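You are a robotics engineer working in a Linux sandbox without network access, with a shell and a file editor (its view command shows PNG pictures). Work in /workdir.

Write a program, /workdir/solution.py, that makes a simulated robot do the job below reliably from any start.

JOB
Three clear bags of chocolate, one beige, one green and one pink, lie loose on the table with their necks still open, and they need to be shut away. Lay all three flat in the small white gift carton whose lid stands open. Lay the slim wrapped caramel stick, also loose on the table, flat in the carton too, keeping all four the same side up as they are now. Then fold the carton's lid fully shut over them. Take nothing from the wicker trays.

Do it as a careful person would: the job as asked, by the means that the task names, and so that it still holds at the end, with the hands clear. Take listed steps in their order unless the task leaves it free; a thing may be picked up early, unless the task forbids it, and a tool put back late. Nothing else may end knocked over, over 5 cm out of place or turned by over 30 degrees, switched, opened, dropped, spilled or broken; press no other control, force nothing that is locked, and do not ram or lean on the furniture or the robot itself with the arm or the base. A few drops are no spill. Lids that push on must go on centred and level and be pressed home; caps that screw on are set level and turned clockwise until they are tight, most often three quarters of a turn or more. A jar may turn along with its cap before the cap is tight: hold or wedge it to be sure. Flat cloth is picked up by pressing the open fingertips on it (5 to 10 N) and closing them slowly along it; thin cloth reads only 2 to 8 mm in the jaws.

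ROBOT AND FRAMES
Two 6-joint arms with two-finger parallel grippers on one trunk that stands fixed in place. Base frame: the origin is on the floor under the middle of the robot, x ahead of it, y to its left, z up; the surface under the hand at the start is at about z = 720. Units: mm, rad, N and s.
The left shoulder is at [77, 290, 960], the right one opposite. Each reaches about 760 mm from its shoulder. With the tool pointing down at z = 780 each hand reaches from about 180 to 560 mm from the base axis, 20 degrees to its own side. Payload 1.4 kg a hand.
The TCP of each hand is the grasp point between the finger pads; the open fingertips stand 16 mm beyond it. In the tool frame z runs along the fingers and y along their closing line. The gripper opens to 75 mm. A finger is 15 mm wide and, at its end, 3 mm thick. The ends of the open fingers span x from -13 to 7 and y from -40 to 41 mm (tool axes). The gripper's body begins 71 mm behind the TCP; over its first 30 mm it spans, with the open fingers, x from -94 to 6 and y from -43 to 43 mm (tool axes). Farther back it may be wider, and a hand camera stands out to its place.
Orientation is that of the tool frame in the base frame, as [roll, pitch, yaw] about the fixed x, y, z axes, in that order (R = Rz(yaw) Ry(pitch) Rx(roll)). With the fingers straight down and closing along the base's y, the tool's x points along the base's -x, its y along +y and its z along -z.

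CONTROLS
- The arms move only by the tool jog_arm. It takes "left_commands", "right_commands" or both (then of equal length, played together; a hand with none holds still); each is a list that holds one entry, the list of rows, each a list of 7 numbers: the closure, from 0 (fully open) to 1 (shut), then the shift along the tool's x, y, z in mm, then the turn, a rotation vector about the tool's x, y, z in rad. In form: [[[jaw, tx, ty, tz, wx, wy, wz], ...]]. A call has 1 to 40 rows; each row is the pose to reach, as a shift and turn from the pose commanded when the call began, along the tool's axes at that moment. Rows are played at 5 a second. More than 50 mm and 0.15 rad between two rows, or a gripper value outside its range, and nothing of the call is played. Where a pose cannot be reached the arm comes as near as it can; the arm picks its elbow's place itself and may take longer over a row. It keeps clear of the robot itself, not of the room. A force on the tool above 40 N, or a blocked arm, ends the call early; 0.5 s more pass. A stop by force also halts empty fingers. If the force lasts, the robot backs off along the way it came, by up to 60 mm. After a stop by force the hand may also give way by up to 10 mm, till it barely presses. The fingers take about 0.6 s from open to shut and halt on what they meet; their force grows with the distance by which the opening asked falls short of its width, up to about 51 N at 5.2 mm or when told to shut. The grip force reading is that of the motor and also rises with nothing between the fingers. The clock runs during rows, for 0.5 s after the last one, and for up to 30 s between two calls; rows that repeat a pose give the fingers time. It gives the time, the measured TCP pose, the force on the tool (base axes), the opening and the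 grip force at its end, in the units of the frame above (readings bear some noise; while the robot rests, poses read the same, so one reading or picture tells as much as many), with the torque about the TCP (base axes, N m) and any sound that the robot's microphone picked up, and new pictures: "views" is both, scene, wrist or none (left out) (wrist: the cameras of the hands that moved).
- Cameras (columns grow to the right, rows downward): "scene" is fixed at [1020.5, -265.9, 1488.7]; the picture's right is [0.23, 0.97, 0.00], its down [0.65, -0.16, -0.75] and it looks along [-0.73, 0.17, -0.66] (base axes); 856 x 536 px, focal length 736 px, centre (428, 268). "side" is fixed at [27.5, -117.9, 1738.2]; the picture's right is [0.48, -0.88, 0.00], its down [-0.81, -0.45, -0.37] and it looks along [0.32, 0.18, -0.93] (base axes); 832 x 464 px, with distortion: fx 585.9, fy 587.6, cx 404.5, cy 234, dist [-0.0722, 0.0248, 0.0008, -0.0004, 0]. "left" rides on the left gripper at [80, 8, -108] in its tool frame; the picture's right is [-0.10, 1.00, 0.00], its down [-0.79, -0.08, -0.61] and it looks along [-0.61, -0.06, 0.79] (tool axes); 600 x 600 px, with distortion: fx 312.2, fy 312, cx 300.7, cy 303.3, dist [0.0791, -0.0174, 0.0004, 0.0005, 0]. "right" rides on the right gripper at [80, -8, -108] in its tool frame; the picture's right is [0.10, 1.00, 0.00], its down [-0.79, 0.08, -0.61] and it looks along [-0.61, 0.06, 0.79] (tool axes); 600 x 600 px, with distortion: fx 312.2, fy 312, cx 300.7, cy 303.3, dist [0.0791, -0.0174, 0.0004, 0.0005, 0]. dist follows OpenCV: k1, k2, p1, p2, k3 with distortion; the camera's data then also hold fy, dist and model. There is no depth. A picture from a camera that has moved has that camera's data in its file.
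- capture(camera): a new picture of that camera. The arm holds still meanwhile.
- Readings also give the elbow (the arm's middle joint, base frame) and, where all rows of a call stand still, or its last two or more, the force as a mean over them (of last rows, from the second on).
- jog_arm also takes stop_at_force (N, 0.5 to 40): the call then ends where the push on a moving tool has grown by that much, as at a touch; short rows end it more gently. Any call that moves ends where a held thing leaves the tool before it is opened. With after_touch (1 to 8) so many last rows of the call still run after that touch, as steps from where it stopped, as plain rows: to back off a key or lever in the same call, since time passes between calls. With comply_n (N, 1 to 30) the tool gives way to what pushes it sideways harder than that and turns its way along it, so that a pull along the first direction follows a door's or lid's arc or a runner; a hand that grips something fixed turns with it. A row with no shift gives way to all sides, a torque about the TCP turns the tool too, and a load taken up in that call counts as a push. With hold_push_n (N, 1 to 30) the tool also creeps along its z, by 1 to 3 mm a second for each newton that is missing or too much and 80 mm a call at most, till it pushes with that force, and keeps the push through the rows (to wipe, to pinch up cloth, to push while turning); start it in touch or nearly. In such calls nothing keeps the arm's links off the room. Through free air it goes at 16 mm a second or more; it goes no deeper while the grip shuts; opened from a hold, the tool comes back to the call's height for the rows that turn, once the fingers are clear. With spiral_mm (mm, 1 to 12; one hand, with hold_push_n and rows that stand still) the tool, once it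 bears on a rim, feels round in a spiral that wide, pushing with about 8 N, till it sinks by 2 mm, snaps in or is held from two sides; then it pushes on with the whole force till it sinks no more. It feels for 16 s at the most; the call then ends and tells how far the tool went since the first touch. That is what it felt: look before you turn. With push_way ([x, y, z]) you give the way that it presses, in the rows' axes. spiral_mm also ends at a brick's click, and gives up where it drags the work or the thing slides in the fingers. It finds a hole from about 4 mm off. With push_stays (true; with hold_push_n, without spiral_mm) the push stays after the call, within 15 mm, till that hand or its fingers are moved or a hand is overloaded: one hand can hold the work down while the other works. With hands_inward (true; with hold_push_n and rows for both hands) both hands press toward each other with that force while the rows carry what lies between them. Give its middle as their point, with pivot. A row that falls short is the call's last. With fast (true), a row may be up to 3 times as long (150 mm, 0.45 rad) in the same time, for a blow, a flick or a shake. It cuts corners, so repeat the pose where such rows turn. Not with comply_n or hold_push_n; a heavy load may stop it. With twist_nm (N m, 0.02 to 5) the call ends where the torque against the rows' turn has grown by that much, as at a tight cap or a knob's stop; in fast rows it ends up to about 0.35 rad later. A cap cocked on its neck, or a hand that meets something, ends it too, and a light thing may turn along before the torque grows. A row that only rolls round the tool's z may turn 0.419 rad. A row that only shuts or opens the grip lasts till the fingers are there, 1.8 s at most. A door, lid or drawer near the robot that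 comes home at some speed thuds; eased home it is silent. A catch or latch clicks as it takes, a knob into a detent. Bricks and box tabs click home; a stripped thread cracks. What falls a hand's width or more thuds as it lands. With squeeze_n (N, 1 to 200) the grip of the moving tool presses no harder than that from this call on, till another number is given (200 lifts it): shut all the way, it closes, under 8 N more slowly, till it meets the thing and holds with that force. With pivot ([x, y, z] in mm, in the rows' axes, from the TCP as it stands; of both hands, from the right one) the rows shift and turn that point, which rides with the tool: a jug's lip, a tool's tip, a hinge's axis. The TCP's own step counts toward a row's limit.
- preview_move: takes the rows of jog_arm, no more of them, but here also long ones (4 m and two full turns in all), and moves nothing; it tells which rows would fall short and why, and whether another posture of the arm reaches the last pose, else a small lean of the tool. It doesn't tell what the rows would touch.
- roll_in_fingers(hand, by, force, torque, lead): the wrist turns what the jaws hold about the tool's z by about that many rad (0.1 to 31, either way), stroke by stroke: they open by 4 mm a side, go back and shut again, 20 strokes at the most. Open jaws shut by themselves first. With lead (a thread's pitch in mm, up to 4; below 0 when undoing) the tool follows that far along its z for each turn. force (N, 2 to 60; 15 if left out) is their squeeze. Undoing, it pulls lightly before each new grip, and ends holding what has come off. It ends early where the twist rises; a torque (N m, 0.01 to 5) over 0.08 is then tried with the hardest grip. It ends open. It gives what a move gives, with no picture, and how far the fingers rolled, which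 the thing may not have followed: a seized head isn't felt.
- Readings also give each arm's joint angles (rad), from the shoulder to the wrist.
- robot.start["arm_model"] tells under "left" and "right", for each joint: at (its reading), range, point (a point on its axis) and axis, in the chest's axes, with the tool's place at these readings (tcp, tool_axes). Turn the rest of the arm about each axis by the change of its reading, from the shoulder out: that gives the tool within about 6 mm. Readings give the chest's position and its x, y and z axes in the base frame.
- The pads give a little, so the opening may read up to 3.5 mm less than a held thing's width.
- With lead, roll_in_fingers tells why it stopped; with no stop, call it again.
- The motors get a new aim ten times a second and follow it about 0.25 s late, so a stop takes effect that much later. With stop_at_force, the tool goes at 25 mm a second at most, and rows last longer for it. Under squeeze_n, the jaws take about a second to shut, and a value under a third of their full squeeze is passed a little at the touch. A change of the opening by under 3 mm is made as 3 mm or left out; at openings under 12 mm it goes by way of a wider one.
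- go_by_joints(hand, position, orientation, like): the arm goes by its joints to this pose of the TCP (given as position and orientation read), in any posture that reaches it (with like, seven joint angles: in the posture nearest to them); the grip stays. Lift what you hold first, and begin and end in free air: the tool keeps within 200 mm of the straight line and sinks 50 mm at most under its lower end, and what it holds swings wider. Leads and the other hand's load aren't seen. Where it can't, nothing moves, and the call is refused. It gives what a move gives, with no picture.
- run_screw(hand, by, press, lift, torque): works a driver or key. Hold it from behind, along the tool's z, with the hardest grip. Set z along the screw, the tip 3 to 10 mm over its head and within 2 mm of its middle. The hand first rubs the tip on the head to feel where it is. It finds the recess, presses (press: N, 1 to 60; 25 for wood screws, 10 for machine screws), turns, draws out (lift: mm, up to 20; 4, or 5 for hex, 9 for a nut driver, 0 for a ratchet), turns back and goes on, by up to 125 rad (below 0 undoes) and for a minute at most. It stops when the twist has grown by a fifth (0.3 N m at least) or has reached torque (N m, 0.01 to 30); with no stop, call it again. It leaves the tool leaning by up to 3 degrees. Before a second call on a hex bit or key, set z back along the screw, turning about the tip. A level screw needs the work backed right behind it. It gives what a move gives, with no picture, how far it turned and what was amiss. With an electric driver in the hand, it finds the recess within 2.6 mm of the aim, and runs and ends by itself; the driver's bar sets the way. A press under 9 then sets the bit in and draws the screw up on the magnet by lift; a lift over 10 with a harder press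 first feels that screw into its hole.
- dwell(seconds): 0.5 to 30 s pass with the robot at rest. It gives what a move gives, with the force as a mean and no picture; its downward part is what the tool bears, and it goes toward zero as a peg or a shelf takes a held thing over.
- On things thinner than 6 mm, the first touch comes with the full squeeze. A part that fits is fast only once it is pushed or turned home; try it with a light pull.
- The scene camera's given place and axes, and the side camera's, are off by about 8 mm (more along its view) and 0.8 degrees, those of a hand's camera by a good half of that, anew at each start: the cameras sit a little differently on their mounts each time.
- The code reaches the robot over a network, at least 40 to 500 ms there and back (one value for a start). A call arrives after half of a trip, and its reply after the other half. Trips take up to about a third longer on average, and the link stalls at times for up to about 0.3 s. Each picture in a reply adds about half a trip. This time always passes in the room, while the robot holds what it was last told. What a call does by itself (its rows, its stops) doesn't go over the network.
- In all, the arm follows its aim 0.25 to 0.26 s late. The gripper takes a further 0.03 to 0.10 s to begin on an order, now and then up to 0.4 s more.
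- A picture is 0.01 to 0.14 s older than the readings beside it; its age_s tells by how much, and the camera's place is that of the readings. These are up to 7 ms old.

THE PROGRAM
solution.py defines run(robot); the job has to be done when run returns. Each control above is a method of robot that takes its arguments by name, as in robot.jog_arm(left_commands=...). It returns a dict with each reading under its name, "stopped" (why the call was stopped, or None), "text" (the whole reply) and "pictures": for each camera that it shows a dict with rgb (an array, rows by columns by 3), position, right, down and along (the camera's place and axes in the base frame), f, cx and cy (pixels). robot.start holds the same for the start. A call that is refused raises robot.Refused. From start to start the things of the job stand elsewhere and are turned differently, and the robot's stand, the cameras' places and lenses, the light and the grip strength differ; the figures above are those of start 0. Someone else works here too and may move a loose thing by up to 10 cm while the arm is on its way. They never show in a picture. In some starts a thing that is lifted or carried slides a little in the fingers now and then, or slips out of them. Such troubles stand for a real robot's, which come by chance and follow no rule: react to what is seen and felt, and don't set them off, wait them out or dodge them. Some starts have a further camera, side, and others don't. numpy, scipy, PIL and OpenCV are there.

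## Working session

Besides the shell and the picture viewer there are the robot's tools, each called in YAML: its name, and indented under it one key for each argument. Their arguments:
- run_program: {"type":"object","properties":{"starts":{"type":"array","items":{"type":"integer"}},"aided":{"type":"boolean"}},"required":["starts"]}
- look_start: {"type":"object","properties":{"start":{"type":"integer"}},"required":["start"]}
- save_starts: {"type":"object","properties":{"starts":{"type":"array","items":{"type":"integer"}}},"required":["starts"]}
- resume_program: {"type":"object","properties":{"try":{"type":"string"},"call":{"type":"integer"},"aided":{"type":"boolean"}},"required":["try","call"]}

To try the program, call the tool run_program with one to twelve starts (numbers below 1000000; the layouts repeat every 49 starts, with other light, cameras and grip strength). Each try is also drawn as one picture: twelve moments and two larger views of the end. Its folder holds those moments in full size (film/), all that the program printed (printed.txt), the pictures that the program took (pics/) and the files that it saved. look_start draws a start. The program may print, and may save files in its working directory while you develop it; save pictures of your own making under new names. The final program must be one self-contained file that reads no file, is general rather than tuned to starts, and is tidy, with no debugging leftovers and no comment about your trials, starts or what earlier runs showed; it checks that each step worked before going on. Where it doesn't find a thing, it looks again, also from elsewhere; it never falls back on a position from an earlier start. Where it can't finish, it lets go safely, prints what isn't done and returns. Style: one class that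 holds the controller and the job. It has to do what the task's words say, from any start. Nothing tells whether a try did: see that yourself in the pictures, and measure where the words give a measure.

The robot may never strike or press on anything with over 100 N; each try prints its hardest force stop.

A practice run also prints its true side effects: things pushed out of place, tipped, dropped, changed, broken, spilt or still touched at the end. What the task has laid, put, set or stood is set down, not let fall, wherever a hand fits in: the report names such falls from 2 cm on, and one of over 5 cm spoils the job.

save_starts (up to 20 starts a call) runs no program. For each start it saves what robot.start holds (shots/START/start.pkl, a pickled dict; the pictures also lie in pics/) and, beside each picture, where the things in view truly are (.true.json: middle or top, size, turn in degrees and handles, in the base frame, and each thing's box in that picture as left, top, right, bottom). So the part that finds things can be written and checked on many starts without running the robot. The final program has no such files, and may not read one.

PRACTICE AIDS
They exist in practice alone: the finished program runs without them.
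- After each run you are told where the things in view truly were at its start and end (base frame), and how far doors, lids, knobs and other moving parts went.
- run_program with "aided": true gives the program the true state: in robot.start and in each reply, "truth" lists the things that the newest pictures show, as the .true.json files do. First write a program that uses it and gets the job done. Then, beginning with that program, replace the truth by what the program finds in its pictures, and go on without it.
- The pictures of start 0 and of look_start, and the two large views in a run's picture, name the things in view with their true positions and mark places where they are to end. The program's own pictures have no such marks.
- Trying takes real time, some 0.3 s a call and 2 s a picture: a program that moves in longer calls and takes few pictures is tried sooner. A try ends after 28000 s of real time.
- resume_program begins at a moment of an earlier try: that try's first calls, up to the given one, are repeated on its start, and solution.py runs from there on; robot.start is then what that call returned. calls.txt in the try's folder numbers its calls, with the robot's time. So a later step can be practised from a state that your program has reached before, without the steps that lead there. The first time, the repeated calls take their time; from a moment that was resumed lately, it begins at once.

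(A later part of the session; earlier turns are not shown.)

```bash
cd /workdir && cat src/a_head.py src/f_job.py
```

```text
"""Lay three chocolate bags and a caramel stick in a gift carton and fold its lid shut.

The carton, whose shape is known, also serves to calibrate each arm and its camera. Every
packet is found again from close by before it is gripped, and is set down on a stack in the
middle of the carton. Poses are 4 x 4 matrices in the base frame; units are mm, rad and N.
"""
from itertools import product
from types import SimpleNamespace as Record

import cv2
import numpy as np
from numpy.linalg import inv, norm
from scipy.optimize import least_squares
from scipy.spatial.transform import Rotation

DEG = np.pi / 180
HANDS = {"left": 1, "right": -1}

# The table's height, the middle and half sizes of the area that is searched, and the places
# in it at which the hands' cameras are aimed in turn when a thing doesn't show.
TABLE = 720.0
AREA_MIDDLE, AREA = (480, 30), (360, 660)
SEARCH = [(330, 0), (330, -200), (330, 200), (560, 250), (560, -150), (560, 50), (330, 400)]

# The carton's frame lies on the table under its middle, with x toward the hinge.
HALF_WIDTH, HALF_LENGTH, RIM, FLOOR = 55.3, 80.5, 38.6, 4.0
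LID, FLAP, LID_OPEN = 111.0, 16.0, 121 * DEG

# A packet's frame lies under its middle, with x toward the neck. Film and sweet are half
# sizes; the sweet's middle lies at x = sweet_at. Closing jaws straighten it from up to SKEW.
BAG = Record(name="bag", film=(63, 23), sweet=(36.5, 16), sweet_at=-20, grip=43.5, thick=8.5)
STICK = Record(name="caramel stick", film=(57, 14), sweet=(32.5, 6), sweet_at=-13, grip=28.5, thick=7.0)
SKEW = 30 * DEG

# The arm: which readings are joints, their lag by friction, the links' masses (kg), the
# joints' usual give under load (rad per N m) and the usual error of their readings. At
# home, straight ahead and pointing down, the TCP lies about where it is read.
JOINTS = [0, 1, 3, 4, 5, 6]
LAG = np.array([3.7, 10.0, 5.7, 4.5, 5.5, 5.2]) * 1e-3
MASSES = np.array([0, 1.47, 0.98, 0.47, 0.4, 0.7])
SAG = np.array([0, 0.6, 0.4, 4.5, 6, 0]) * 1e-3
MISREAD = np.array([0.4, 0.3, 0.3, 2.5, 2.5, 2.5]) * DEG
HOME = np.array([0, 0.2, 1.66, 1.285, 1.571, 0])

# The hand in its tool frame: the widest opening, the point of touch, the open fingers' tips and a
# finger's corners as the camera sees them, and balls (x, y, z, radius) that fill the hand.
JAW = 75.0
TIP = np.array([4.0, 0, 16])
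SEEN_TIPS = np.array([[5.2, 39.5, 14.6], [5.2, -39.5, 14.6]])
FINGER_OUTLINE = np.array([[9, -1, 16], [9, 4, 16], [-13, -1, 10], [-38, -1, -25],
                           [-60, -1, -60], [7, 33, -58]])
FINGER_BALLS = np.array([[2, 2, 12, 4], [-7, 2, 11, 4], [0, 3, 0, 6], [-14, 3, -2, 6],
                         [-2, 4, -18, 8], [-25, 4, -18, 8], [-4, 5, -38, 11], [-42, 5, -38, 11],
                         [-8, 5, -60, 15], [-42, 5, -60, 15], [-70, 5, -64, 14]])
PALM_BALLS = np.array([[x, y, -82, 20] for x in (-14, -74) for y in (-27, 0, 27)]
                      + [[-44, 0, z, 36] for z in (-110, -140, -170)]
                      + [[80, 0, -113, 22], [50, 0, -122, 12], [20, 0, -128, 12]])
TIP_BALLS, ARM_BALLS = 12, 37

# The robot's base plate and mast, with the room that it keeps round them: middles and half sizes.
TRUNK = [((0, 0, 810), (176, 450, 56)), ((-60, 0, 1000), (90, 200, 1000))]

# How far the jaws part to let go, and the hands before and after a pass.
RELEASE, PART = 10.0, 60.0

# How far a packet and, in all, the carton are slid to make room.
NUDGE, SHOVE = 65.0, 38.0


    # ------------------------------------------------------------------ getting ready

    def park(self, arm):
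        """Draw an arm back, high and to its own side, with its camera on the table."""
        side = HANDS[arm.hand]
        self.travel(arm, self.joints_for(arm, hand_pose(shift(330, 300 * side, 1005), -0.8 * side, 0.3))[0])
        self.set_jaw(arm, JAW)

    def make_way(self, arm=None):
        """Park every arm but this one."""
        for other in self.arms.values():
            if other is not arm:
                self.park(other)

    def find_carton(self, cameras):
        """Search for the carton with these cameras, and failing that with the hands' from elsewhere."""
        fit = self.search_carton([self.look(name) for name in cameras])
        laden = any(arm.held for arm in self.arms.values())
        for (x, y), arm in product(SEARCH, self.arms.values()):
            if not (fit or laden) and y * HANDS[arm.hand] > -100:
                fit = self.search_carton(self.peek(arm, x, y))
        if not fit:
            raise RuntimeError("the carton is not to be seen")
        return fit

    def prepare(self):
        """Find the carton, calibrate the arms and cameras on it and map the table."""
        self.make_way()
        self.carton = self.find_carton(self.nudges)
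        views = []
        for arm in self.arms.values():
            self.calibrate(arm, views)
        for name in self.nudges:
            view = self.look(name)
            nudge = self.register(view, 60)
            if nudge is not None:
                self.nudges[name] = nudge @ self.nudges[name]
                views.append(view)
        self.note_packets(views)
        self.map_clutter(views)
        self.home = self.carton.frame

    def calibrate(self, arm, views):
        """Add views of the carton from unlike postures till they agree on the arm's errors."""
        for view in self.tour(arm, self.viewpoints(arm, place_of(self.carton.frame, [15, 0, 55])), 12):
            fit = self.sight_carton(view, (0,) if views else (0, np.pi))
            if fit:
                view.carton, view.ridges = inv(view.camera) @ fit.frame, None
                view.weight = np.linalg.cholesky(inv(4 * fit.spread + np.diag([0.5] * 3 + [6e-6] * 3))).T
                views.append(view)
                self.carton.frame = self.fit_arms(views)
                own = [view for view in views if view.name == arm.hand]
                if len(own) >= 5 and max(view.miss for view in views) < 4:
                    return self.park(arm)
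                if len(own) >= 5:
                    del views[np.argmax([view.miss for view in views])]
        raise RuntimeError(f"the {arm.hand} hand's views of the carton disagree")

    def fit_arms(self, views):
        """Fit the arms' errors to their views of the carton and fingertips. Gives the carton's frame."""
        arms = [arm for arm in self.arms.values() if any(view.name == arm.hand for view in views)]
        groups = [[view for view in views if view.name == arm.hand] for arm in arms]
        tips = [self.fingertips(arm, group) for arm, group in zip(arms, groups)]
        cartons = np.array([view.carton for view in views])
        weights = np.array([view.weight for view in views])
        guess = levelled(views[0].camera @ cartons[0])

        def apply(x):
            for arm, own in zip(arms, x[3:].reshape(-1, 21)):
                arm.offset, arm.sag = own[:6] * MISREAD, SAG * (1 + 0.4 * own[6:12])
                arm.mount = arm.given_mount @ pose(3.5 * own[12:15], 0.35 * DEG * own[15:18])
                arm.base += (self.chain(arm, HOME)[0] - self.tool_at(arm, HOME))[:3, 3] + 2 * own[18:]
            carton = guess @ shift(*30 * x[:2]) @ spin("z", x[2] / 20)
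            cameras = np.concatenate([self.tool_at(arm, np.array([view.joints for view in group])) @ arm.mount
                                      for arm, group in zip(arms, groups)])
            errors = inv(carton) @ cameras @ cartons
            return carton, cameras, np.c_[errors[:, :3, 3], turn_of(errors)]

        def misfit(x):
            errors = (weights @ apply(x)[2][..., None]).ravel()
            pixels = [project(group[0], SEEN_TIPS, arm.mount) - seen
                      for arm, group, seen in zip(arms, groups, tips)]
            return np.r_[errors, np.arcsinh(np.ravel(pixels)), x[3:]]

        carton, cameras, errors = apply(least_squares(misfit, np.zeros(3 + 21 * len(arms)), max_nfev=30).x)
        for view, camera, error in zip(views, cameras, errors):
            view.camera, view.miss = camera, norm(error[:3])
        return carton

    def peek(self, arm, x, y):
        """Look at a place on the table from some side and park again. Gives that view, if any."""
        views = list(self.tour(arm, self.random.permutation(self.viewpoints(arm, (x, y, TABLE + 5))[:30]), 1))
        self.park(arm)
        return views

    def survey(self):
        """With both arms out of the way, see where the carton and the loose packets are now."""
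        self.make_way()
        views = [self.look(name) for name in (*self.nudges, *HANDS)]
        self.track_carton(views)
        self.note_packets(views)
        return views

    def push(self, plan, deepest):
        """Come down with shut fingers beside or on a thing and slide it along."""
        arm = plan.arm
        self.tried.append((arm.hand, self.joints_for(arm, plan.tools[0])[0]))
        self.pushes += 1
        self.make_way(arm)
        self.set_jaw(arm, 0)
        self.travel(arm, self.joints_for(arm, shift(z=40) @ plan.tools[0])[0])
        self.slide(arm, shift(z=26) @ plan.tools[0])
        height = self.lower(arm, plan.tools[0], deepest)
        self.follow(arm, self.joints_for(arm, shift(z=0.6 * height - 3) @ plan.tools[1:])[0], 6)
        self.lift(arm, 45)

    def shove_carton(self, away):
        """Slide the carton a little, about this way, to make room for a hand. Tells whether it could."""
        plan = self.plan_shove(away)
        if np.isfinite(plan.cost):
            self.push(plan, 0)
        return np.isfinite(plan.cost)

    # ------------------------------------------------------------------ packing

    def find(self, shape):
        """The loose packet of this shape that is best taken next, looked for till one shows."""
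        def doubt(packet):
            return 20 * ramp(packet.score, 1.8, 1.25)

        def found():
            return [packet for packet in self.loose if packet.shape is shape]

        views = self.survey()
        for (x, y), arm in product([packet.frame[:2, 3] for packet in found()] + SEARCH, self.arms.values()):
            if y * HANDS[arm.hand] > -100 and not any(doubt(packet) < 12 for packet in found()):
                views += self.peek(arm, x, y)
                self.note_packets(views)
        if not found():
            raise RuntimeError(f"no loose {shape.name} is to be seen")
        return min(found(), key=lambda packet: 10 * np.tanh(self.plan_grip(packet).cost / 10) + doubt(packet))

    def find_stray(self):
        """Locate from two sides the packet that slipped or was laid askew; it may lie on something."""
        self.survey()
        stray, sights = self.stray, []
        arm, shape = stray.arm, stray.shape
        ends = np.array([[shape.sweet_at + x * shape.sweet[0], 0, shape.thick - 1] for x in (-1, 1)])
        postures = self.viewpoints(arm, place_of(levelled(stray.frame), [0, 0, 15]), (230, 280), 30)
        for view in self.tour(arm, postures[:40], 5):
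            self.register(view, 12)
            packet = self.fit_stray(view)
            if packet.sweet < 0.45 or packet.colour < 0.5:
                continue
            sights.append(np.vstack([view.camera[:3, 3], carry(packet.frame, ends)]))
            for earlier in sights[:-1]:
                eyes, feet, necks = np.stack([earlier, sights[-1]], 1)
                found = np.array([crossing(eyes, feet), crossing(eyes, necks)])
                way, miss = found[1] - found[0], project(view, found) - project(view, sights[-1][1:])
                if (norm(eyes[1] - eyes[0]) > 70 and abs(miss).max() < 4
                        and abs(norm(way) - 2 * shape.sweet[0]) < 6):
                    stray.frame = packet.frame = self.settle(
                        pose(found.mean(0)) @ spin("z", np.arctan2(way[1], way[0]))
                        @ spin("y", -np.arcsin(way[2] / norm(way))) @ pose(-ends.mean(0)))
                    self.loose = [other for other in self.loose if apart(other.frame, packet.frame) > 30]
                    return packet
        self.stray = None
        raise RuntimeError(f"the {shape.name} is not where it was left")

    def settle(self, frame):
        """A measured frame, made level if it lies about flat on the table or on the stack."""
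        level = self.stack_height() if self.in_carton(frame) else 0
        flat = abs(frame[2, 3] - TABLE - level) < 5 and abs(frame[2, 0]) < 0.12
        return shift(z=level) @ levelled(frame) if flat else frame

    def refind(self, views, packet, reaches):
        """Bring a packet's frame and colour up to date by the first close view that shows it in reach.

        Its size in the picture tells its distance, which makes up for an error in the hand's height.
        """
        shape, frame, looks = packet.shape, packet.frame, (0.3, packet.rosy) if self.stray else (1.0, None)
        for view in views:
            for reach in reaches:
                rough = self.fit_packet(view, shape, shift(z=5) @ frame, reach, 9 * DEG, *looks).frame
                frames = along_ray(view, rough, rough[2, 3] + span(12, 3))
                seen = self.best_packet(view, shape, frames, 10, 4 * DEG, *looks)
                if seen.total > 0.72 + reach / 200 and apart(rough, frame) < reach - 2:
                    packet.frame, packet.rosy = shift(z=(frame - seen.frame)[2, 3]) @ seen.frame, seen.rosy
                    return
        raise RuntimeError(f"the {shape.name} is not where it was seen")

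    def close_up(self, arm, frame, near):
        """Postures that bring a hand's camera close over a frame, those near this one first."""
        choices = self.viewpoints(arm, place_of(frame, [0, 0, 5]), (230, 280, 340), 30)[:25]
        return choices[np.argsort(norm(choices - near, axis=1))]

    def approach(self, packet):
        """Bring the hand that is to take a packet near it. Gives the plan for the grip."""
        plan, arm = self.plan_grip(packet), None
        for _ in range(2):
            if plan.arm is not arm:
                arm = plan.arm
                self.make_way(arm)
                postures = self.close_up(arm, packet.frame, self.joints_for(arm, packet.frame @ plan.grip)[0])
                if len(postures):
                    self.refind(self.tour(arm, postures, 2), packet, (26, 60))
                plan = self.plan_grip(packet)
        return plan

    def make_room(self, packet, cost):
        """Where a grip is awkward, slide the packet or else the carton. Tells whether it did."""
        if cost > 3 and packet.frame[2, 3] < TABLE + 1 and not self.in_carton(packet.frame):
            plan = self.plan_nudge(packet, cost - 2 * self.pushes)
            if plan:
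                self.push(plan, 20)
                self.stray = None
                return True
        if np.isfinite(cost):
            return False
        away = (self.carton.frame - packet.frame)[:2, 3]
        if norm(away) > 200 or not self.shove_carton(away):
            raise RuntimeError(f"no grip brings the {packet.shape.name} to the carton")
        return True

    def pick(self, packet, plan):
        """Grip a packet by its long edges, with the fingertips on what it lies on, and lift it."""
        arm, neck = plan.arm, packet.frame[:3, 0]
        self.tried.append((arm.hand, self.joints_for(arm, packet.frame @ plan.grip)[0]))
        self.make_way(arm)
        self.set_jaw(arm, plan.opening)
        self.travel(arm, self.joints_for(arm, shift(z=34) @ packet.frame @ plan.grip)[0])
        self.refind([self.look(arm.hand)], packet, (26,))
        if neck @ packet.frame[:3, 0] < 0:
            raise RuntimeError(f"the {packet.shape.name} seems to lie the other way round")
        self.slide(arm, shift(z=22) @ packet.frame @ plan.grip)
        self.lower(arm, packet.frame @ plan.grip, 20 if packet.frame[2, 3] < TABLE + 5 else 4)
        self.set_jaw(arm, 0)
        if not self.holds(arm, packet.shape):
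            raise RuntimeError(f"the {arm.hand} hand has missed the {packet.shape.name}")
        arm.held = Record(shape=packet.shape, rosy=packet.rosy, frame=inv(plan.hold),
                          origin=packet.frame @ plan.hold)
        self.loose, self.stray = [other for other in self.loose if other is not packet], None
        self.lift(arm, 35)
        self.check_hold(arm, self.look(arm.hand), 1.0)

    def holds(self, arm, shape):
        return -6 < self.opening(arm) - shape.grip < 10

    def check_hold(self, arm, view, film):
        """Feel that the packet is still in the fingers and, unless it shows edge on, see how it lies."""
        held, tool = arm.held, self.tool_at(arm)
        if not self.holds(arm, held.shape):
            raise RuntimeError(f"the {held.shape.name} has slipped out of the {arm.hand} hand")
        if (inv(held.frame) @ arm.mount)[2, 3] < 42:
            return
        squashed = Record(**vars(held.shape))
        squashed.film, squashed.sweet = np.array([squashed.film, squashed.sweet]) * [1, 0.9]
        hanging = tool @ held.frame @ shift(z=-3)
        seen = self.fit_packet(view, squashed, hanging, 18, 15.5 * DEG, film, held.rosy)
        if seen.sweet < 0.35:
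            raise RuntimeError(f"the {held.shape.name} lies askew in the {arm.hand} hand")
        held.frame = held.frame @ inv(hanging) @ seen.frame

    def landing(self, arm, spots):
        """The tool pose that lays the held packet on the stack or, given spots, on one or else back."""
        shape = arm.held.shape
        frames, price = self.berths(shape) if spots is None else (spots, 0)
        tools = frames @ inv(arm.held.frame)
        cost = price + self.rate(arm, tools, shape.grip + RELEASE, 40)
        cost += 0.3 * norm(self.joints_for(arm, tools)[0] - self.joints(arm), axis=1)
        if np.isfinite(cost).any():
            return tools[cost.argmin()]
        if spots is None:
            raise RuntimeError(f"the {shape.name} can't be laid in as it is held")
        return arm.held.origin

    def set_down(self, arm, tool, rise):
        """Come straight down by rise to the tool pose, let go at the touch and go up again."""
        self.travel(arm, self.joints_for(arm, shift(z=rise) @ tool)[0])
        self.slide(arm, shift(z=rise - 4) @ tool)
        self.slide(arm, shift(z=17) @ tool)
        if not -14 < self.lower(arm, tool, 20) < 12:
            raise RuntimeError(f"the {arm.held.shape.name} does not come to rest where it should")
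        self.set_jaw(arm, self.opening(arm) + RELEASE)
        self.part_with(arm, False)
        self.lift(arm, rise + 10)
        self.set_jaw(arm, JAW)

    def part_with(self, arm, fallen):
        """Note that a hand is empty; its packet is stray till it is known where that lies."""
        held, arm.held = arm.held, None
        self.stray = Record(arm=arm, shape=held.shape, rosy=held.rosy, fallen=fallen,
                            frame=self.tool_at(arm) @ held.frame)

    def set_aside(self, arm, spots):
        """Lay the held packet on one of these spots on the table."""
        self.set_down(arm, self.landing(arm, spots), 32)
        if not self.in_carton(self.stray.frame):
            self.stray = None

    def turn_over(self, giver):
        """Pass the held packet to the other hand, which takes it from beneath and lays it down."""
        held, taker = giver.held, next(arm for arm in self.arms.values() if arm is not giver)
        along, facing = (-42, np.pi) if place_of(inv(held.frame), [-3, 0, 16])[0] > -11 else (20, 0)
        hold = hand_pose(shift(along, 0, -8), facing, 10 * DEG)
        give, take = self.plan_pass(giver, taker, shift(z=held.shape.thick) @ spin("x", np.pi) @ hold)
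        self.travel(giver, self.joints_for(giver, give)[0])
        self.slide(giver, give)
        self.travel(taker, self.joints_for(taker, take @ shift(z=-PART))[0])
        self.slide(taker, take)
        self.set_jaw(taker, 0)
        if not self.holds(taker, held.shape):
            raise RuntimeError(f"the {taker.hand} hand has missed the {held.shape.name}")
        self.set_jaw(giver, JAW)
        giver.held, taker.held, held.frame = None, held, inv(hold)
        self.slide(giver, give @ shift(z=-PART))
        self.park(giver)
        self.set_aside(taker, self.free_spots())

    def lay(self, arm):
        """Lay the held packet on the stack in the carton. Gives it as it is then seen."""
        held, level = arm.held, self.stack_height()
        tool = self.landing(arm, None)
        self.travel(arm, self.joints_for(arm, shift(*20 * tool[:2, 0], RIM + 28 - level) @ tool)[0])
        view = self.look(arm.hand)
        self.check_hold(arm, view, 0.0)
        cover(view.hidden, project(view, carry(self.tool_at(arm) @ held.frame, outline_of(held.shape)[:10])))
        self.track_carton([view])
        self.set_down(arm, self.landing(arm, None), RIM + 16 - level)
        frame = shift(z=level) @ levelled(self.stray.frame)
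        for posture in self.close_up(arm, frame, self.joints(arm))[:1]:
            self.travel(arm, posture)
        view = self.look(arm.hand)
        self.register(view, 12)
        return self.fit_packet(view, held.shape, frame, 24, 15.5 * DEG, 0.0, held.rosy)

    def count_in(self, packet, across=16):
        """Count a packet as packed if it lies flat in the carton and this near its middle line."""
        frame = inv(self.carton.frame) @ packet.frame
        inside = (abs(carry(frame, outline_of(packet.shape))) < [HALF_WIDTH, HALF_LENGTH - 6, RIM + 2]).all()
        if not (inside and packet.sweet > 0.5 and abs(frame[0, 3]) < across):
            return False
        self.packed.append(Record(shape=packet.shape, frame=frame))
        self.stray, self.tried, self.pushes = None, [], 0
        return True

    def leave_stray(self, packet):
        """Count a stray packet in, unless it fell or lies off the stack and the fingers get round it."""
        if not self.stray.fallen and self.count_in(packet):
            return True
        if self.plan_grip(packet).cost < 6 or not self.count_in(packet, HALF_WIDTH):
            return False
        print(f"The {packet.shape.name} can't be laid anew and stays as it lies, perhaps not flat.")
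        return True

    def pack(self, shape):
        """Bring one more packet into the carton, by way of the table if one grip won't do."""
        for _ in range(4):
            packet = self.find_stray() if self.stray else self.find(shape)
            if self.stray and self.leave_stray(packet):
                return
            plan = self.approach(packet)
            if self.make_room(packet, plan.cost):
                continue
            self.pick(packet, plan)
            if plan.spot is not None:
                self.set_aside(plan.arm, plan.spot[None])
            elif self.count_in(self.lay(plan.arm)):
                return
        raise RuntimeError(f"the {shape.name} does not lie in the carton")

    # ------------------------------------------------------------------ the lid

    def see_lid(self, arm):
        """Look at the carton and measure how far its lid stands open."""
        for view in self.tour(arm, self.viewpoints(arm, place_of(self.carton.frame, [0, 0, RIM]))[:30], 3):
            fits = [self.match_carton([view], self.carton.frame, lids * DEG, 40, 15.5 * DEG)[0]
                    for lids in (np.arange(2), np.arange(4, 40, 4), np.arange(40, 125, 6))]
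            fit = self.best_fit([max(fits, key=lambda fit: fit.share)], 0.7)
            if fit:
                self.carton = Record(frame=levelled(fit.frame), lid=max(fit.lid, 0))
                return
        raise RuntimeError("the lid is not to be seen")

    def shut_lid(self):
        """Fold the lid down with the fingertips, press it home and see that it is shut."""
        self.survey()
        plan = self.plan_fold()
        if plan.cost > 4 and self.shove_carton(np.array([1.0, 0])):
            self.survey()
            plan = self.plan_fold()
        if not np.isfinite(plan.cost):
            raise RuntimeError("no hand reaches round the lid")
        arm, tools = plan.arm, plan.tools
        self.set_jaw(arm, 0)
        joints = self.joints_for(arm, tools)[0]
        self.travel(arm, joints[0])
        self.follow(arm, joints[1:], 8)
        self.lower(arm, shift(z=TABLE + RIM + 1 - place_of(tools[-1], TIP)[2]) @ tools[-1], 24, firm=1.6)
        self.lift(arm, 60)
        self.carton.lid = 0.0
        self.see_lid(arm)
        if self.carton.lid > 3 * DEG:
            raise RuntimeError(f"the lid stands {self.carton.lid / DEG:.0f} degrees open")

    # ------------------------------------------------------------------ the job

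    def let_go(self):
        """After a failed step: put back what is held, open the hands and raise them."""
        for arm in self.arms.values():
            if arm.held and self.holds(arm, arm.held.shape):
                self.set_aside(arm, self.free_spots())
            elif arm.held:
                self.part_with(arm, True)
            depth = TABLE + RIM + 10 - place_of(self.tool_at(arm), TIP)[2]
            if depth > 0:
                self.set_jaw(arm, max(arm.jaw, self.opening(arm) + RELEASE))
                self.lift(arm, depth + 12)

    def attempt(self, step, *arguments):
        """Do a step, anew after each setback. Tells whether it was done."""
        for _ in range(7):
            try:
                self.let_go()
                step(*arguments)
                return True
            except (RuntimeError, np.linalg.LinAlgError, self.robot.Refused) as setback:
                print(f"Setback: {setback}.")
        return False

    def run(self):
        steps = [("finding the carton", self.prepare)]
        steps += [(f"laying the {which} bag in", self.pack, BAG) for which in ("first", "second", "third")]
        steps += [("laying the caramel stick in", self.pack, STICK), ("shutting the lid", self.shut_lid)]
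        while steps and self.attempt(*steps[0][1:]):
            del steps[0]
        for arm in self.arms.values():
            self.attempt(self.park, arm)
        print("Not done: " + ", ".join(step[0] for step in steps) + "." if steps else "The job is done.")


def run(robot):
    CartonPacker(robot).run()
```

```bash
cd /workdir && cat src/e_plan.py src/c_arm.py
```

```text
    # ------------------------------------------------------------------ keeping clear

    def balls(self, arm, joints, opening, held=None):
        """Middles and radii of balls that fill the fingers (tips first), hand, wrist and load."""
        tool, points, _ = self.chain(arm, joints + self.misreading(arm, joints))
        fingers = np.vstack(FINGER_BALLS[:, None] * [[1, 1, 1, 1], [1, -1, 1, 1]])
        hand = np.vstack([fingers, PALM_BALLS])
        wrist = [[0.3, 0.7, 0], [0, 1, 0], [0, 0, 1]] @ points[..., 2:5, :]
        load = carry(held.frame, outline_of(held.shape)) if held else np.zeros((0, 3))
        middles = np.concatenate([carry(tool, hand[:, :3]), wrist, carry(tool, load)], -2) + arm.base
        spread = np.multiply.outer(opening / 2, np.sign(fingers[:, 1:2]))
        middles[..., :len(fingers), :] += spread * tool[..., None, :3, 1]
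        return middles, np.r_[hand[:, 3], 34, 46, 48, np.full(len(load), 8)]

    def carton_boxes(self, lid):
        """Frames and half sizes of the carton's walls, lid and flap."""
        boxes = []
        for face in carton_faces(lid)[[0, 1, 2, 3, 5, 6]]:
            sides = face[[1, 3]] - face[0]
            u, v = sides / norm(sides, axis=1, keepdims=True)
            boxes.append((self.carton.frame @ from_axes(face.mean(0), [u, v, np.cross(u, v)]),
                          np.r_[norm(sides, axis=1) / 2, 1]))
        return boxes

    def robot_boxes(self, arm):
        """Frames and half sizes of boxes round the rest of the robot."""
        boxes = [(pose(middle + arm.base), half) for middle, half in TRUNK]
        boxes.append((pose(arm.points[0]), (60, 60, 300)))
        return boxes + [(self.tool_at(other) @ shift(z=-110), (120, 70, 130))
                        for other in self.arms.values() if other is not arm]

    def obstacles(self, arm, but=None):
        return self.robot_boxes(arm) + self.packet_boxes(but)

    def packet_boxes(self, but=None):
        return [(p.frame, (*p.shape.film, p.shape.thick)) for p in self.loose if p is not but]

    def neighbours(self, packet):
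        return self.packet_boxes(packet) + self.carton_boxes(self.carton.lid)

    @staticmethod
    def gap(middles, radii, boxes):
        """The least distance from the balls to any of the boxes."""
        points, least = np.ascontiguousarray(middles.reshape(-1, 3).T, np.float32), np.inf
        for frame, half in boxes:
            box = np.float32(np.c_[inv(frame)[:3], half])
            beyond = np.maximum(abs(box[:, :3] @ points + box[:, 3:4]) - box[:, 4:], 0)
            least = np.minimum(least, (beyond * beyond).sum(0))
        return (np.sqrt(least).reshape(middles.shape[:-1]) - radii).min(-1)

    def intrusion(self, middles, radii):
        """How deep the balls reach into space that other things may fill; high up, that counts half."""
        if self.clutter is None:
            return np.zeros(middles.shape[:-2])
        level = np.clip((middles[..., 2] - radii - TABLE) // 20, 1, 14).astype(int)
        depth = radii + 10 + 3 * np.minimum(level, 4) - self.clutter[(level, *self.cells(middles))]
        return (np.maximum(depth, 0) * np.where(level < 4, 1, 0.5)).max(-1)

    @staticmethod
    def cells(points):
        """Where points lie in the maps of the table, whose cells are 10 mm wide."""
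        cell = np.round((np.clip(points[..., :2] - AREA_MIDDLE, np.negative(AREA), AREA) + AREA) / 10)
        return cell[..., 0].astype(int), cell[..., 1].astype(int)

    def toll(self, arm, ways):
        """Cost of ways through six postures each, and by how much each comes too near to something."""
        joints = np.concatenate([np.linspace(ways[:, i], ways[:, i + 1], count, axis=1)
                                 for i, count in enumerate((8, 11, 16, 11, 8))], 1)
        middles, radii = self.balls(arm, joints, self.opening(arm), arm.held)
        carton = self.carton_boxes(self.carton.lid) if self.carton else []
        pairs = [(ARM_BALLS, self.robot_boxes(arm)), (ARM_BALLS, carton), (None, arm.held and carton),
                 (None, self.packet_boxes()), (None, [(pose(), (2000, 2000, TABLE))])]
        gaps = np.array([self.gap(middles[:, :, :n], radii[:n], boxes) for n, boxes in pairs if boxes])
        steps = norm(np.diff(middles[:, :, [0, ARM_BALLS - 1]], axis=1), axis=-1).mean(-1)
        gone = np.pad(steps, ((0, 0), (1, 0))).cumsum(1)
        # A way that begins or ends close to something has to draw away from it by degrees.
        wanted = np.minimum(*(np.clip(0, gap, gap + way / 3) + way / 12 - 2
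                              for gap, way in ((gaps[..., :1], gone), (gaps[..., -1:], gone[:, -1:] - gone))))
        short = sum(np.maximum(np.minimum(wanted, room) - gaps, 0) for room in (22, 8, 3)).max(0)
        intrusion, tight = self.intrusion(middles, radii), np.maximum(30 - gaps.min(0), 0)
        lack = np.maximum(short.max(1), (intrusion.max(1) - intrusion[:, [0, -1]].max(1)) / 2)
        cost = gone[:, -1] + 15 * lack ** 2 + 60 * short.mean(1) + 5 * tight.mean(1)
        cost += 20 * np.maximum(steps - 30, 0).max(1) + 10 * intrusion.max(1) + 40 * intrusion.mean(1)
        if arm.held:
            cost += (steps * np.maximum(middles[:, 1:, 0, 2] - TABLE - 75, 0)).sum(1) / 20
        return cost, lack

    def route(self, arm, goal):
        """Joint angles along a short, low and clear way to the goal: a plain one, bent if need be."""
        start = self.joints(arm)
        rise, fall, x, y = grid((0, 35, 80, 150), (0, 35, 130), *[span(170, 85 if arm.held else 120)] * 2)
        first = self.joints_for(arm, shift(z=rise) @ self.tool_at(arm, start))[0]
        last = self.joints_for(arm, shift(z=fall) @ self.tool_at(arm, goal))[0]
        middles = [self.joints_for(arm, shift(x, y) @ self.tool_at(arm, first + part * (last - first)))[0]
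                   for part in (0.2, 0.8)]
        ways = np.stack(np.broadcast_arrays(start, first, *middles, last, goal), 1)
        for spread in (0.35, 0.3, 0.2, 0.2, 0.12, 0.12, 0.06, 0.06):
            cost, lack = self.toll(arm, ways)
            order = np.argsort(cost)
            ways = ways[np.tile(order[:6], 20)]
            if lack[order[0]] < 5:
                break
            bends = self.random.normal(0, spread, (114, 4, 6)) * self.random.random((114, 4, 1)) ** 2
            bent = np.clip(ways[6:, 1:5] + bends, *arm.limits)
            ways[6:, 1:5] = self.joints_for(arm, self.tool_at(arm, bent))[0]
        if lack[order[0]] > 14:
            raise RuntimeError(f"the {arm.hand} arm has no clear way")
        return ways[0, 1:]

    # ------------------------------------------------------------------ choosing poses

    def strain(self, arm, joints, room, gap, intrusion):
        """Cost of postures near the arm's limits, near obstacles or like ones that failed."""
        cost = 2 * ramp(room, 0.2, 0) ** 2 + 4 * ramp(gap, 16, 0) ** 2 + intrusion / 5 + (intrusion / 9) ** 2
        for hand, tried in self.tried:
            cost = cost + (hand == arm.hand) * ramp(abs(joints - tried).max(-1), 0.3, 0)
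        return np.where((gap > 2) & (room > 0.02), cost, np.inf)

    def rate(self, arm, tools, opening, rise, but=None):
        """Cost of coming straight down by rise to each tool pose; infinite where that can't be."""
        joints, room = self.joints_for(arm, tools)
        cost, near = np.full(room.shape, np.inf), room > 0.03
        if not near.any():
            return cost
        joints, opening = joints[near], np.broadcast_to(opening, near.shape)[near]
        boxes = self.obstacles(arm, but) + self.carton_boxes(self.carton.lid)
        way, room = self.joints_for(arm, shift(z=np.linspace(rise, 0, 4))[:, None] @ tools[near])
        # The robot keeps off its own trunk by the pose that it reads, not by the true one.
        gap = self.gap(*self.balls(arm, joints - self.misreading(arm, joints), opening), boxes[:1]) - 6
        for posture in way:
            middles, radii = self.balls(arm, posture, opening)
            over_table = (middles[..., 2] - radii - TABLE + 4)[:, TIP_BALLS:].min(1)
            gap = np.min([gap, over_table, self.gap(middles, radii, boxes)], 0)
        cost[near] = self.strain(arm, joints, room.min(0), gap, self.intrusion(middles, radii))
        return cost

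    def viewpoints(self, arm, target, distances=(290, 360, 450), margin=70):
        """Roomy postures in which the hand's camera sees the target past the fingers, best first."""
        facing, pitch, lean, far = grid(np.arange(24) * 15 * DEG, np.arange(-15, 46, 15) * DEG,
                                        np.arange(-1, 2) * 25 * DEG, distances)
        sight = carry(arm.mount, np.outer(far, [0, -np.sin(20 * DEG), np.cos(20 * DEG)]))
        joints, room = self.joints_for(arm, hand_pose(pose(target), facing, pitch, lean) @ pose(TIP - sight))
        middles, radii = self.balls(arm, joints, JAW)
        good = ((room > 0.1) & ((middles[..., 2] - radii).min(1) > TABLE + 1.8 * margin)
                & (self.gap(middles, radii, self.obstacles(arm)) > margin / 2)
                & (self.intrusion(middles, radii) == 0))
        if self.clutter is None:
            good &= norm((middles - arm.points[0])[..., :2], axis=-1).max(1) < 460
            good &= abs(middles[..., 1]).max(1) < 360
        if self.carton:
            into = inv(self.carton.frame)
            eyes = (into @ self.tool_at(arm, joints) @ arm.mount)[:, :3, 3]
            good &= self.gap(middles, radii, self.carton_boxes(self.carton.lid)) > margin
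            seeing = good & unobstructed(place_of(into, target), eyes, self.carton.lid)
            # To calibrate, views of the lid's back will do where there are few others.
            good = good if self.clutter is None and seeing.sum() < 18 else seeing
        return joints[good][np.argsort((far / 200 + abs(lean) + pitch - room)[good])]

    def berths(self, shape):
        """Frames in which a packet may come down on the stack in the carton, and their costs."""
        side, swing, roll, nod = grid((-1, 1), np.arange(-2, 3) * 8 * DEG,
                                      np.arange(-2, 3) * 6 * DEG, np.arange(-1, 2) * 4 * DEG)
        height = self.stack_height() + abs(roll) * shape.film[1] + abs(nod) * shape.film[0] / 2
        across = 0.6 * np.clip(self.packed[-1].frame[0, 3], -20, 20) if self.packed else 0
        frames = (self.carton.frame @ shift(across) @ spin("z", side * np.pi / 2 + swing)
                  @ shift(1, 0, height) @ spin("x", roll) @ spin("y", nod))
        return frames, (abs(swing) / 12 + abs(roll) / 6 + abs(nod) / 3) / DEG

    def stack_height(self):
        return FLOOR + sum(packet.shape.thick for packet in self.packed)

    def free_spots(self, packet=None):
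        """Frames on bare table where a packet can wait for a better grip."""
        spots = on_table(*grid(np.arange(280, 600, 60), np.arange(-240, 370, 60), np.arange(8) * np.pi / 4))
        bare = self.clutter[0][self.cells(spots[:, :3, 3])] > 70
        return spots[bare & (self.gap(spots[:, None, :3, 3], 80, self.neighbours(packet)) > 0)]

    def plan_grip(self, packet, frame=None):
        """The hand and grip that best bring a packet into the carton, or else to a spot between."""
        shape, frame = packet.shape, packet.frame if frame is None else frame
        arms = sorted(self.arms.values(), key=lambda arm: apart(frame, pose(arm.points[0])))
        along, facing, pitch = (a[:, None] for a in grid((-45, -28, -12, 5, 20), (0, np.pi),
                                                         np.arange(-45, 46, 7.5) * DEG))
        skew, lean, spare = grid(np.linspace(-1, 1, 7) * SKEW, np.arange(-1, 2) * 4 * DEG, (26, 12))
        opening = np.minimum(shape.grip / np.cos(skew) + 20 * np.tan(abs(skew)) + spare, JAW)
        holds = hand_pose(shift(along), facing, pitch)
        grips = hand_pose(shift(along), facing + skew, pitch, lean)
        awkward = ((pitch - 8 * DEG) / (35 * DEG)) ** 2 + ((along + 12) / 28) ** 2
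        berths, price = self.berths(shape)
        take = np.array([self.rate(arm, frame @ grips, opening, 60, packet) for arm in arms])
        take += awkward + 1.5 * abs(skew / SKEW) ** 1.5 + abs(lean) / (2.5 * DEG) + (spare < 20)
        straightened = carry(frame @ grips @ inv(holds), outline_of(shape))
        take += 3 * abs(skew / SKEW) * ramp(self.gap(straightened, 8, self.neighbours(packet)), 2, -4)
        # Both fingers must meet the packet's edges, and nothing else as they close.
        stagger = shape.grip / 2 * np.tan(abs(skew))
        swept = carry(frame @ grips, TIP + np.outer(opening, span(5, 1) / 10)[..., None] * [0, 1, 0])
        take[:, (along - stagger < 12 - shape.film[0]) | (along + stagger > 26)
             | (self.gap(swept, 4, self.neighbours(packet)) < 0)] = np.inf
        put = np.array([self.rate(arm, berths @ holds, shape.grip + RELEASE, 50, packet) for arm in arms])
        # A hand that is pitched far sees its load edge on, and so lays it down less exactly.
        onward, spots = (put + price).min(2, keepdims=True) + 5 * ramp(pitch / DEG, 35, 45), [None]
        if (take + onward).min() > take.min() + 3.5:
            spots += list(self.free_spots(packet))
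            rests = [np.array([self.rate(arm, spot @ holds, JAW, 60, packet) for arm in arms])
                     for spot in spots[1:]]
            onward = np.dstack([onward] + [2.5 + apart(spot, frame) / 300 + (rest + awkward + onward).min()
                                           + rest for spot, rest in zip(spots[1:], rests)])
        cost = take.min(2) + onward.min(2)
        i, j = np.unravel_index(cost.argmin(), cost.shape)
        return Record(cost=cost.min(), arm=arms[i], hold=holds[j, 0], spot=spots[onward[i, j].argmin()],
                      grip=grips[j, take[i, j].argmin()], opening=opening[take[i, j].argmin()])

    def plan_pass(self, giver, taker, hold):
        """Tool poses in mid air at which one hand takes, with this hold, what the other holds."""
        x, y, z, yaw, roll, turn = grid((330, 400), span(60, 60), (900, 960), np.arange(-2, 3) * 20 * DEG,
                                        (-np.pi / 2, np.pi / 2), np.arange(24) * 15 * DEG)
        frames = shift(x, y, z) @ spin("z", yaw) @ spin("x", roll) @ spin("z", turn)
        tools, cost = np.array([frames @ inv(giver.held.frame), frames @ hold]), z / 200
        for arm, tool in zip((giver, taker), tools):
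            joints, room = self.joints_for(arm, tool @ shift(z=np.array([0, -PART]))[:, None])
            middles, radii = self.balls(arm, joints, JAW)
            gap = self.gap(middles, radii, self.robot_boxes(arm)[:3] + self.carton_boxes(self.carton.lid))
            cost += self.strain(arm, joints, room / 2, gap - 15, self.intrusion(middles, radii)).max(0)
        if not np.isfinite(cost).any():
            raise RuntimeError("the hands have no room to meet")
        return tools[:, cost.argmin()]

    def plan_fold(self):
        """The hand, and the tool poses in which its shut fingers lead the lid's edge down."""
        behind, offset, facing, pitch, lean = grid((32, 24, 16), (-45, 0, 45), np.arange(24) * 15 * DEG,
                                                   np.arange(-20, 41, 12) * DEG, np.arange(-2, 3) * 15 * DEG)
        hands, lid = hand_pose(np.eye(4), facing, pitch, lean), self.carton.lid
        angles = np.linspace(lid, min(lid, 6 * DEG), int(lid / (10 * DEG)) + 2)
        slant = np.arctan2(-hands[:, 2, 2], hands[:, 0, 2])[:, None]
        edge = shift(HALF_WIDTH - LID * np.cos(angles), offset[:, None], RIM + 3 + LID * np.sin(angles))
        lap = np.minimum(angles, slant)
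        arcs = edge @ shift(18 * np.cos(lap), 0, -18 * np.sin(lap)) @ hands[:, None]
        start = shift(behind[:, None] * np.sin(lid), 0, 20 * max(np.cos(lid), 0)) @ arcs[:, :1]
        tools, costs = self.carton.frame @ np.concatenate([start, arcs], 1), []
        for arm in self.arms.values():
            joints, room = self.joints_for(arm, tools[:, 1:])
            cost = np.where(room.min(1) > 0.03, self.rate(arm, tools[:, 0], 0.0, 30), np.inf)
            near = np.isfinite(cost)
            middles, radii = self.balls(arm, joints[near], 0.0)
            gaps = [self.gap(middles[:, i, TIP_BALLS:], radii[TIP_BALLS:],
                             self.obstacles(arm) + self.carton_boxes(angle))
                    for i, angle in enumerate(angles)]
            cost[near] += self.strain(arm, joints[near, 0], room[near].min(1), np.min(gaps, 0),
                                      self.intrusion(middles, radii).max(1))
            costs.append(cost + abs(offset) / 60 + 2 * (1 + hands[:, 2, 2]) + np.maximum(hands[:, 0, 0], 0)
                         + 2 * np.maximum(hands[:, 0, 2], 0) + (32 - behind) / 8)
        return self.cheapest(costs, tools)

    def plan_push(self, start, length, but=None):
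        """The hand, and the tool poses in which its shut fingertips go along a frame's x axis."""
        facing, pitch, lean = (a[:, None] * DEG
                               for a in grid(range(0, 360, 20), range(-30, 46, 15), span(24, 12)))
        tools = hand_pose(start @ shift(np.linspace(0, length, 3)), facing, pitch, lean)
        return self.cheapest([np.where(self.joints_for(arm, tools[:, -1])[1] > 0.03, 0, np.inf)
                              + self.rate(arm, tools if but else tools[:, :1], 0.0, 45, but).max(1)
                              + (abs(np.cos(facing)) / 2 + abs(pitch) + abs(lean))[:, 0]
                              for arm in self.arms.values()], tools)

    def plan_shove(self, away):
        """The push from within, on one of its walls, that slides the carton about this way."""
        way = np.round(np.arctan2(*(away @ self.carton.frame[:2, :2])[::-1]) / (np.pi / 2)) * np.pi / 2
        wall = abs(np.cos(way)) * HALF_WIDTH + abs(np.sin(way)) * HALF_LENGTH
        start = self.carton.frame @ spin("z", way) @ shift(wall - 17, 0, RIM - 13)
        length = SHOVE - apart(self.carton.frame, self.home)
        return self.plan_push(start, length + 9) if length > 15 else Record(cost=np.inf)

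    def plan_nudge(self, packet, limit):
        """The push on a packet's edge, or drag on its top, that best slides it over bare table.

        None if no such move, with the grip after it, costs less than the limit.
        """
        shape, boxes, best = packet.shape, self.neighbours(packet), None
        moves = [(shift(side % 2 * shape.sweet_at) @ spin("z", side * np.pi / 2)
                  @ shift(-shape.film[side % 2] - 16), NUDGE, 0) for side in range(4)]
        moves += [(shift(shape.sweet_at, 0, 4) @ spin("z", way * np.pi / 4), far * NUDGE, far + 1.5)
                  for far, way in product((1, 2), range(8))]
        bare = min(self.clutter[0][self.cells(carry(packet.frame, outline_of(shape)))].min() + 45, 0)
        for start, length, price in moves:
            start = packet.frame @ start
            passed = pose(np.outer((0.5, 1), length * start[:3, 0])) @ packet.frame
            halfway, outline = outlines = carry(passed, outline_of(shape))
            track = np.vstack([halfway, place_of(start @ shift(np.arange(0, 20, 4)), np.zeros(3))])
            if min(self.clutter[0][self.cells(outline)].min() - bare, self.gap(outline, 15, boxes),
                   self.clutter[1][self.cells(outlines)].min(), self.gap(track, 4, boxes)) > 0:
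                plan = self.plan_push(start, length + 10, packet)
                cost = price + plan.cost
                if cost < limit:
                    cost += self.plan_grip(packet, passed[-1]).cost
                if cost < limit:
                    best, limit = plan, cost
        return best

    def cheapest(self, costs, tools):
        i, j = np.unravel_index(np.argmin(costs), np.shape(costs))
        return Record(cost=np.min(costs), arm=list(self.arms.values())[i], tools=tools[j])


class CartonPacker:
    """The robot's controller and the job. A step that fails raises RuntimeError."""

    def __init__(self, robot):
        self.robot, self.readings = robot, dict(robot.start)
        self.arms = {hand: self.make_arm(hand) for hand in HANDS}
        self.nudges = {name: np.eye(4) for name in robot.start["pictures"] if name not in HANDS}
        self.carton = self.home = self.clutter = self.stray = None
        self.loose, self.packed, self.tried, self.pushes = [], [], [], 0
        self.random = np.random.default_rng(0)

    # ------------------------------------------------------------------ the arm's geometry

    def make_arm(self, hand):
        start = self.readings
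        model = {key: np.array(value) for key, value in start["arm_model"][hand].items()}
        chest = from_axes(start["chest position"], start["chest axes"])
        axes, points = model["axis"][JOINTS] @ chest[:3, :3].T, carry(chest, model["point"][JOINTS])
        axes /= norm(axes, axis=1, keepdims=True)
        twists = np.zeros((6, 4, 4))
        twists[:, :3, :3], twists[:, :3, 3] = np.cross(np.eye(3), axes[:, None]), np.cross(points, axes)
        tool = pose(start[f"{hand}_position"],
                    Rotation.from_euler("xyz", start[f"{hand}_orientation"]).as_rotvec())
        mount = inv(tool) @ self.camera_pose(start["pictures"][hand])
        return Record(hand=hand, axes=axes, points=points, twists=twists,
                      at=model["at"][JOINTS], limits=model["range"][JOINTS].T,
                      tool=chest @ from_axes(model["tcp"], model["tool_axes"]),
                      wrist=points[5] + axes[5] * (axes[5] @ (points[4] - points[5])),
                      given_mount=mount, mount=mount, offset=np.zeros(6), sag=SAG, base=np.zeros(3),
                      lead=np.zeros(6), jaw=start[f"{hand}_width"], held=None)

    def joints(self, arm):
        return np.array(self.readings[f"{arm.hand}_joint angles"])[JOINTS]

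    def opening(self, arm):
        return self.readings[f"{arm.hand}_width"]

    @staticmethod
    def chain(arm, joints):
        """Tool pose, joint points and joint axes of the ideal arm at these angles."""
        turn = (joints - arm.at)[..., None, None]
        links = np.eye(4) + np.sin(turn) * arm.twists + (1 - np.cos(turn)) * (arm.twists @ arm.twists)
        for i in range(1, 6):
            links[..., i, :, :] = links[..., i - 1, :, :] @ links[..., i, :, :]
        lines = links[..., :3, :3] @ np.dstack([arm.points, arm.axes])
        return links[..., 5, :, :] @ arm.tool, lines[..., 0] + links[..., :3, 3], lines[..., 1]

    def misreading(self, arm, joints):
        """What the true joint angles have over those read: an offset, and sag under weight."""
        tool, points, axes = self.chain(arm, joints)
        middles = (points + np.concatenate([points[..., 1:, :], tool[..., None, :3, 3]], -2)) / 2
        arms = (np.triu(np.ones((6, 6))) * MASSES) @ middles
        arms -= np.cumsum(MASSES[::-1])[::-1, None] * points
        return arm.offset + arm.sag * (np.cross(arms, [0, 0, -9.81e-3]) * axes).sum(-1)

    def tool_at(self, arm, joints=None):
        """The true tool pose at these readings, or at the present ones."""
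        joints = self.joints(arm) if joints is None else joints
        return pose(arm.base) @ self.chain(arm, joints + self.misreading(arm, joints))[0]

    def joints_for(self, arm, tool):
        """Readings nearest to these true tool poses, and the room left to the arm's limits."""
        (pan, tilt, _, _, lean, roll), (base, shoulder, elbow, hinge) = arm.axes, arm.points[:4]

        def tilted(angle):
            return pose(turn=np.multiply.outer(angle, tilt))[..., :3, :3]

        motion = pose(-arm.base) @ tool @ inv(arm.tool)
        heading = angle_about(pan, arm.wrist - base, place_of(motion, arm.wrist) - base)
        motion = pose(base, np.multiply.outer(-heading, pan)) @ pose(-base) @ motion
        pitch = angle_about(tilt, roll, motion[..., :3, :3] @ roll)
        goal = place_of(motion, arm.wrist) + tilted(pitch) @ (hinge - arm.wrist) - shoulder
        upper, fore = elbow - shoulder, hinge - elbow
        cosine = ((goal ** 2).sum(-1) - upper @ upper - fore @ fore) / (2 * norm(upper) * norm(fore))
        bend = np.arccos(np.clip(cosine, -1, 0.98)) - angle_about(tilt, upper, fore)
        lift = angle_about(tilt, upper + tilted(bend) @ fore, goal)
        rest = tilted(-pitch) @ motion[..., :3, :3]
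        joints = wrap(arm.at + np.stack([heading, lift, bend, pitch - lift - bend,
                                         angle_about(lean, roll, rest @ roll),
                                         angle_about(roll, lean @ rest, lean)], -1))
        joints -= self.misreading(arm, joints)
        room = np.minimum(joints - arm.limits[0], arm.limits[1] - joints).min(-1)
        return np.clip(joints, *arm.limits), np.minimum(room, 0.98 - cosine)

    # ------------------------------------------------------------------ moving

    def jog(self, arm, steps, **options):
        """Play tool poses, given from the one now commanded, with the jaws at arm.jaw."""
        origin = np.eye(4)
        for first in range(0, len(steps), 40):
            part = inv(origin) @ steps[first:first + 40]
            rows = np.c_[np.full(len(part), 1 - arm.jaw / JAW).clip(0, 1), part[:, :3, 3], turn_of(part)]
            self.readings.update(self.robot.jog_arm(**{f"{arm.hand}_commands": [rows.tolist()]}, **options))
            if self.readings["stopped"]:
                arm.lead = np.zeros(6)
                raise RuntimeError(f"the {arm.hand} arm was stopped: {self.readings['stopped']}")
            origin = origin @ part[-1]

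    def follow(self, arm, waypoints, pace):
        """Go through joint angles, at most pace mm a row, leading each joint by its friction."""
        here = self.joints(arm)
        aims = [here + arm.lead]
        for there in waypoints:
            tools = self.chain(arm, np.linspace(here, there, 9))[0]
            steps = inv(tools[:-1]) @ tools[1:]
            length = 8 * max(norm(steps[:, :3, 3], axis=1).max(), 330 * norm(turn_of(steps), axis=1).max())
            eased = np.sin(np.linspace(0, np.pi / 2, int(length * np.pi / 2 / pace) + 2)[1:]) ** 2
            arm.lead = np.where(abs(there - here) > 1e-3, np.sign(there - here) * LAG,
                                arm.lead.clip(-LAG, LAG))
            aims += list(here + eased[:, None] * (there - here) + arm.lead)
            here = there
        tools = self.chain(arm, np.clip(aims, *arm.limits))[0]
        self.jog(arm, inv(tools[0]) @ tools[1:])

    @staticmethod
    def slack(arm, tool):
        """By how much the tool's height may miss its aim in free air; it grows with the reach."""
        return 2.5 + apart(tool, pose(arm.points[0])) / 200

    def slide(self, arm, tool):
        """Move a short way through free air, and correct till the tool has arrived."""
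        goal = self.joints_for(arm, tool)[0]
        for _ in range(3):
            self.follow(arm, [goal], 16)
            arm.lead += (goal - self.joints(arm)) / 2
            miss = norm((self.tool_at(arm) - tool)[:3, 3] / [3, 3, self.slack(arm, tool)])
            if miss < 0.7:
                return
        if miss > 2.2:
            raise RuntimeError(f"the {arm.hand} hand stays short of its aim")

    def travel(self, arm, goal):
        """Go to joint angles round whatever stands in the way."""
        if abs(goal - self.joints(arm)).max() > 0.02:
            self.follow(arm, self.route(arm, goal), 28 if arm.held else 36)

    def lift(self, arm, height):
        tools = shift(z=np.array([0.3, 1]) * height) @ self.tool_at(arm)
        self.follow(arm, self.joints_for(arm, tools)[0], 16)

    def lower(self, arm, tool, deepest, firm=1):
        """Sink in steps onto what lies at the tool pose and ease off. Gives the height above it.

        The joints are soft, so a touch shows as the tool staying short of its aim.
        """
        give = firm * self.slack(arm, tool)
        for aim in range(8, -deepest - 1, -4):
            goal = self.joints_for(arm, shift(z=aim) @ tool)[0]
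            self.follow(arm, [goal], 6)
            arm.lead += goal - self.joints(arm)
            height, astray = self.tool_at(arm)[2, 3] - tool[2, 3], apart(self.tool_at(arm), tool) > 14
            if astray or height - aim > (give if aim < -give else 2.2 * give):
                break
        push, arm.lead = arm.lead, arm.lead.clip(-LAG, LAG) / 2
        pushing, resting = self.chain(arm, self.joints(arm) + [push, arm.lead])[0]
        self.jog(arm, inv(pushing) @ resting[None])
        if astray:
            raise RuntimeError(f"the {arm.hand} hand is pushed aside on its way down")
        return height

    def set_jaw(self, arm, width):
        """Open or shut the jaws, gently, with the arm at rest."""
        if width != arm.jaw:
            rows, arm.jaw = 4 if width else 8, min(width, JAW)
            self.jog(arm, np.tile(np.eye(4), (rows, 1, 1)), squeeze_n=10)
```

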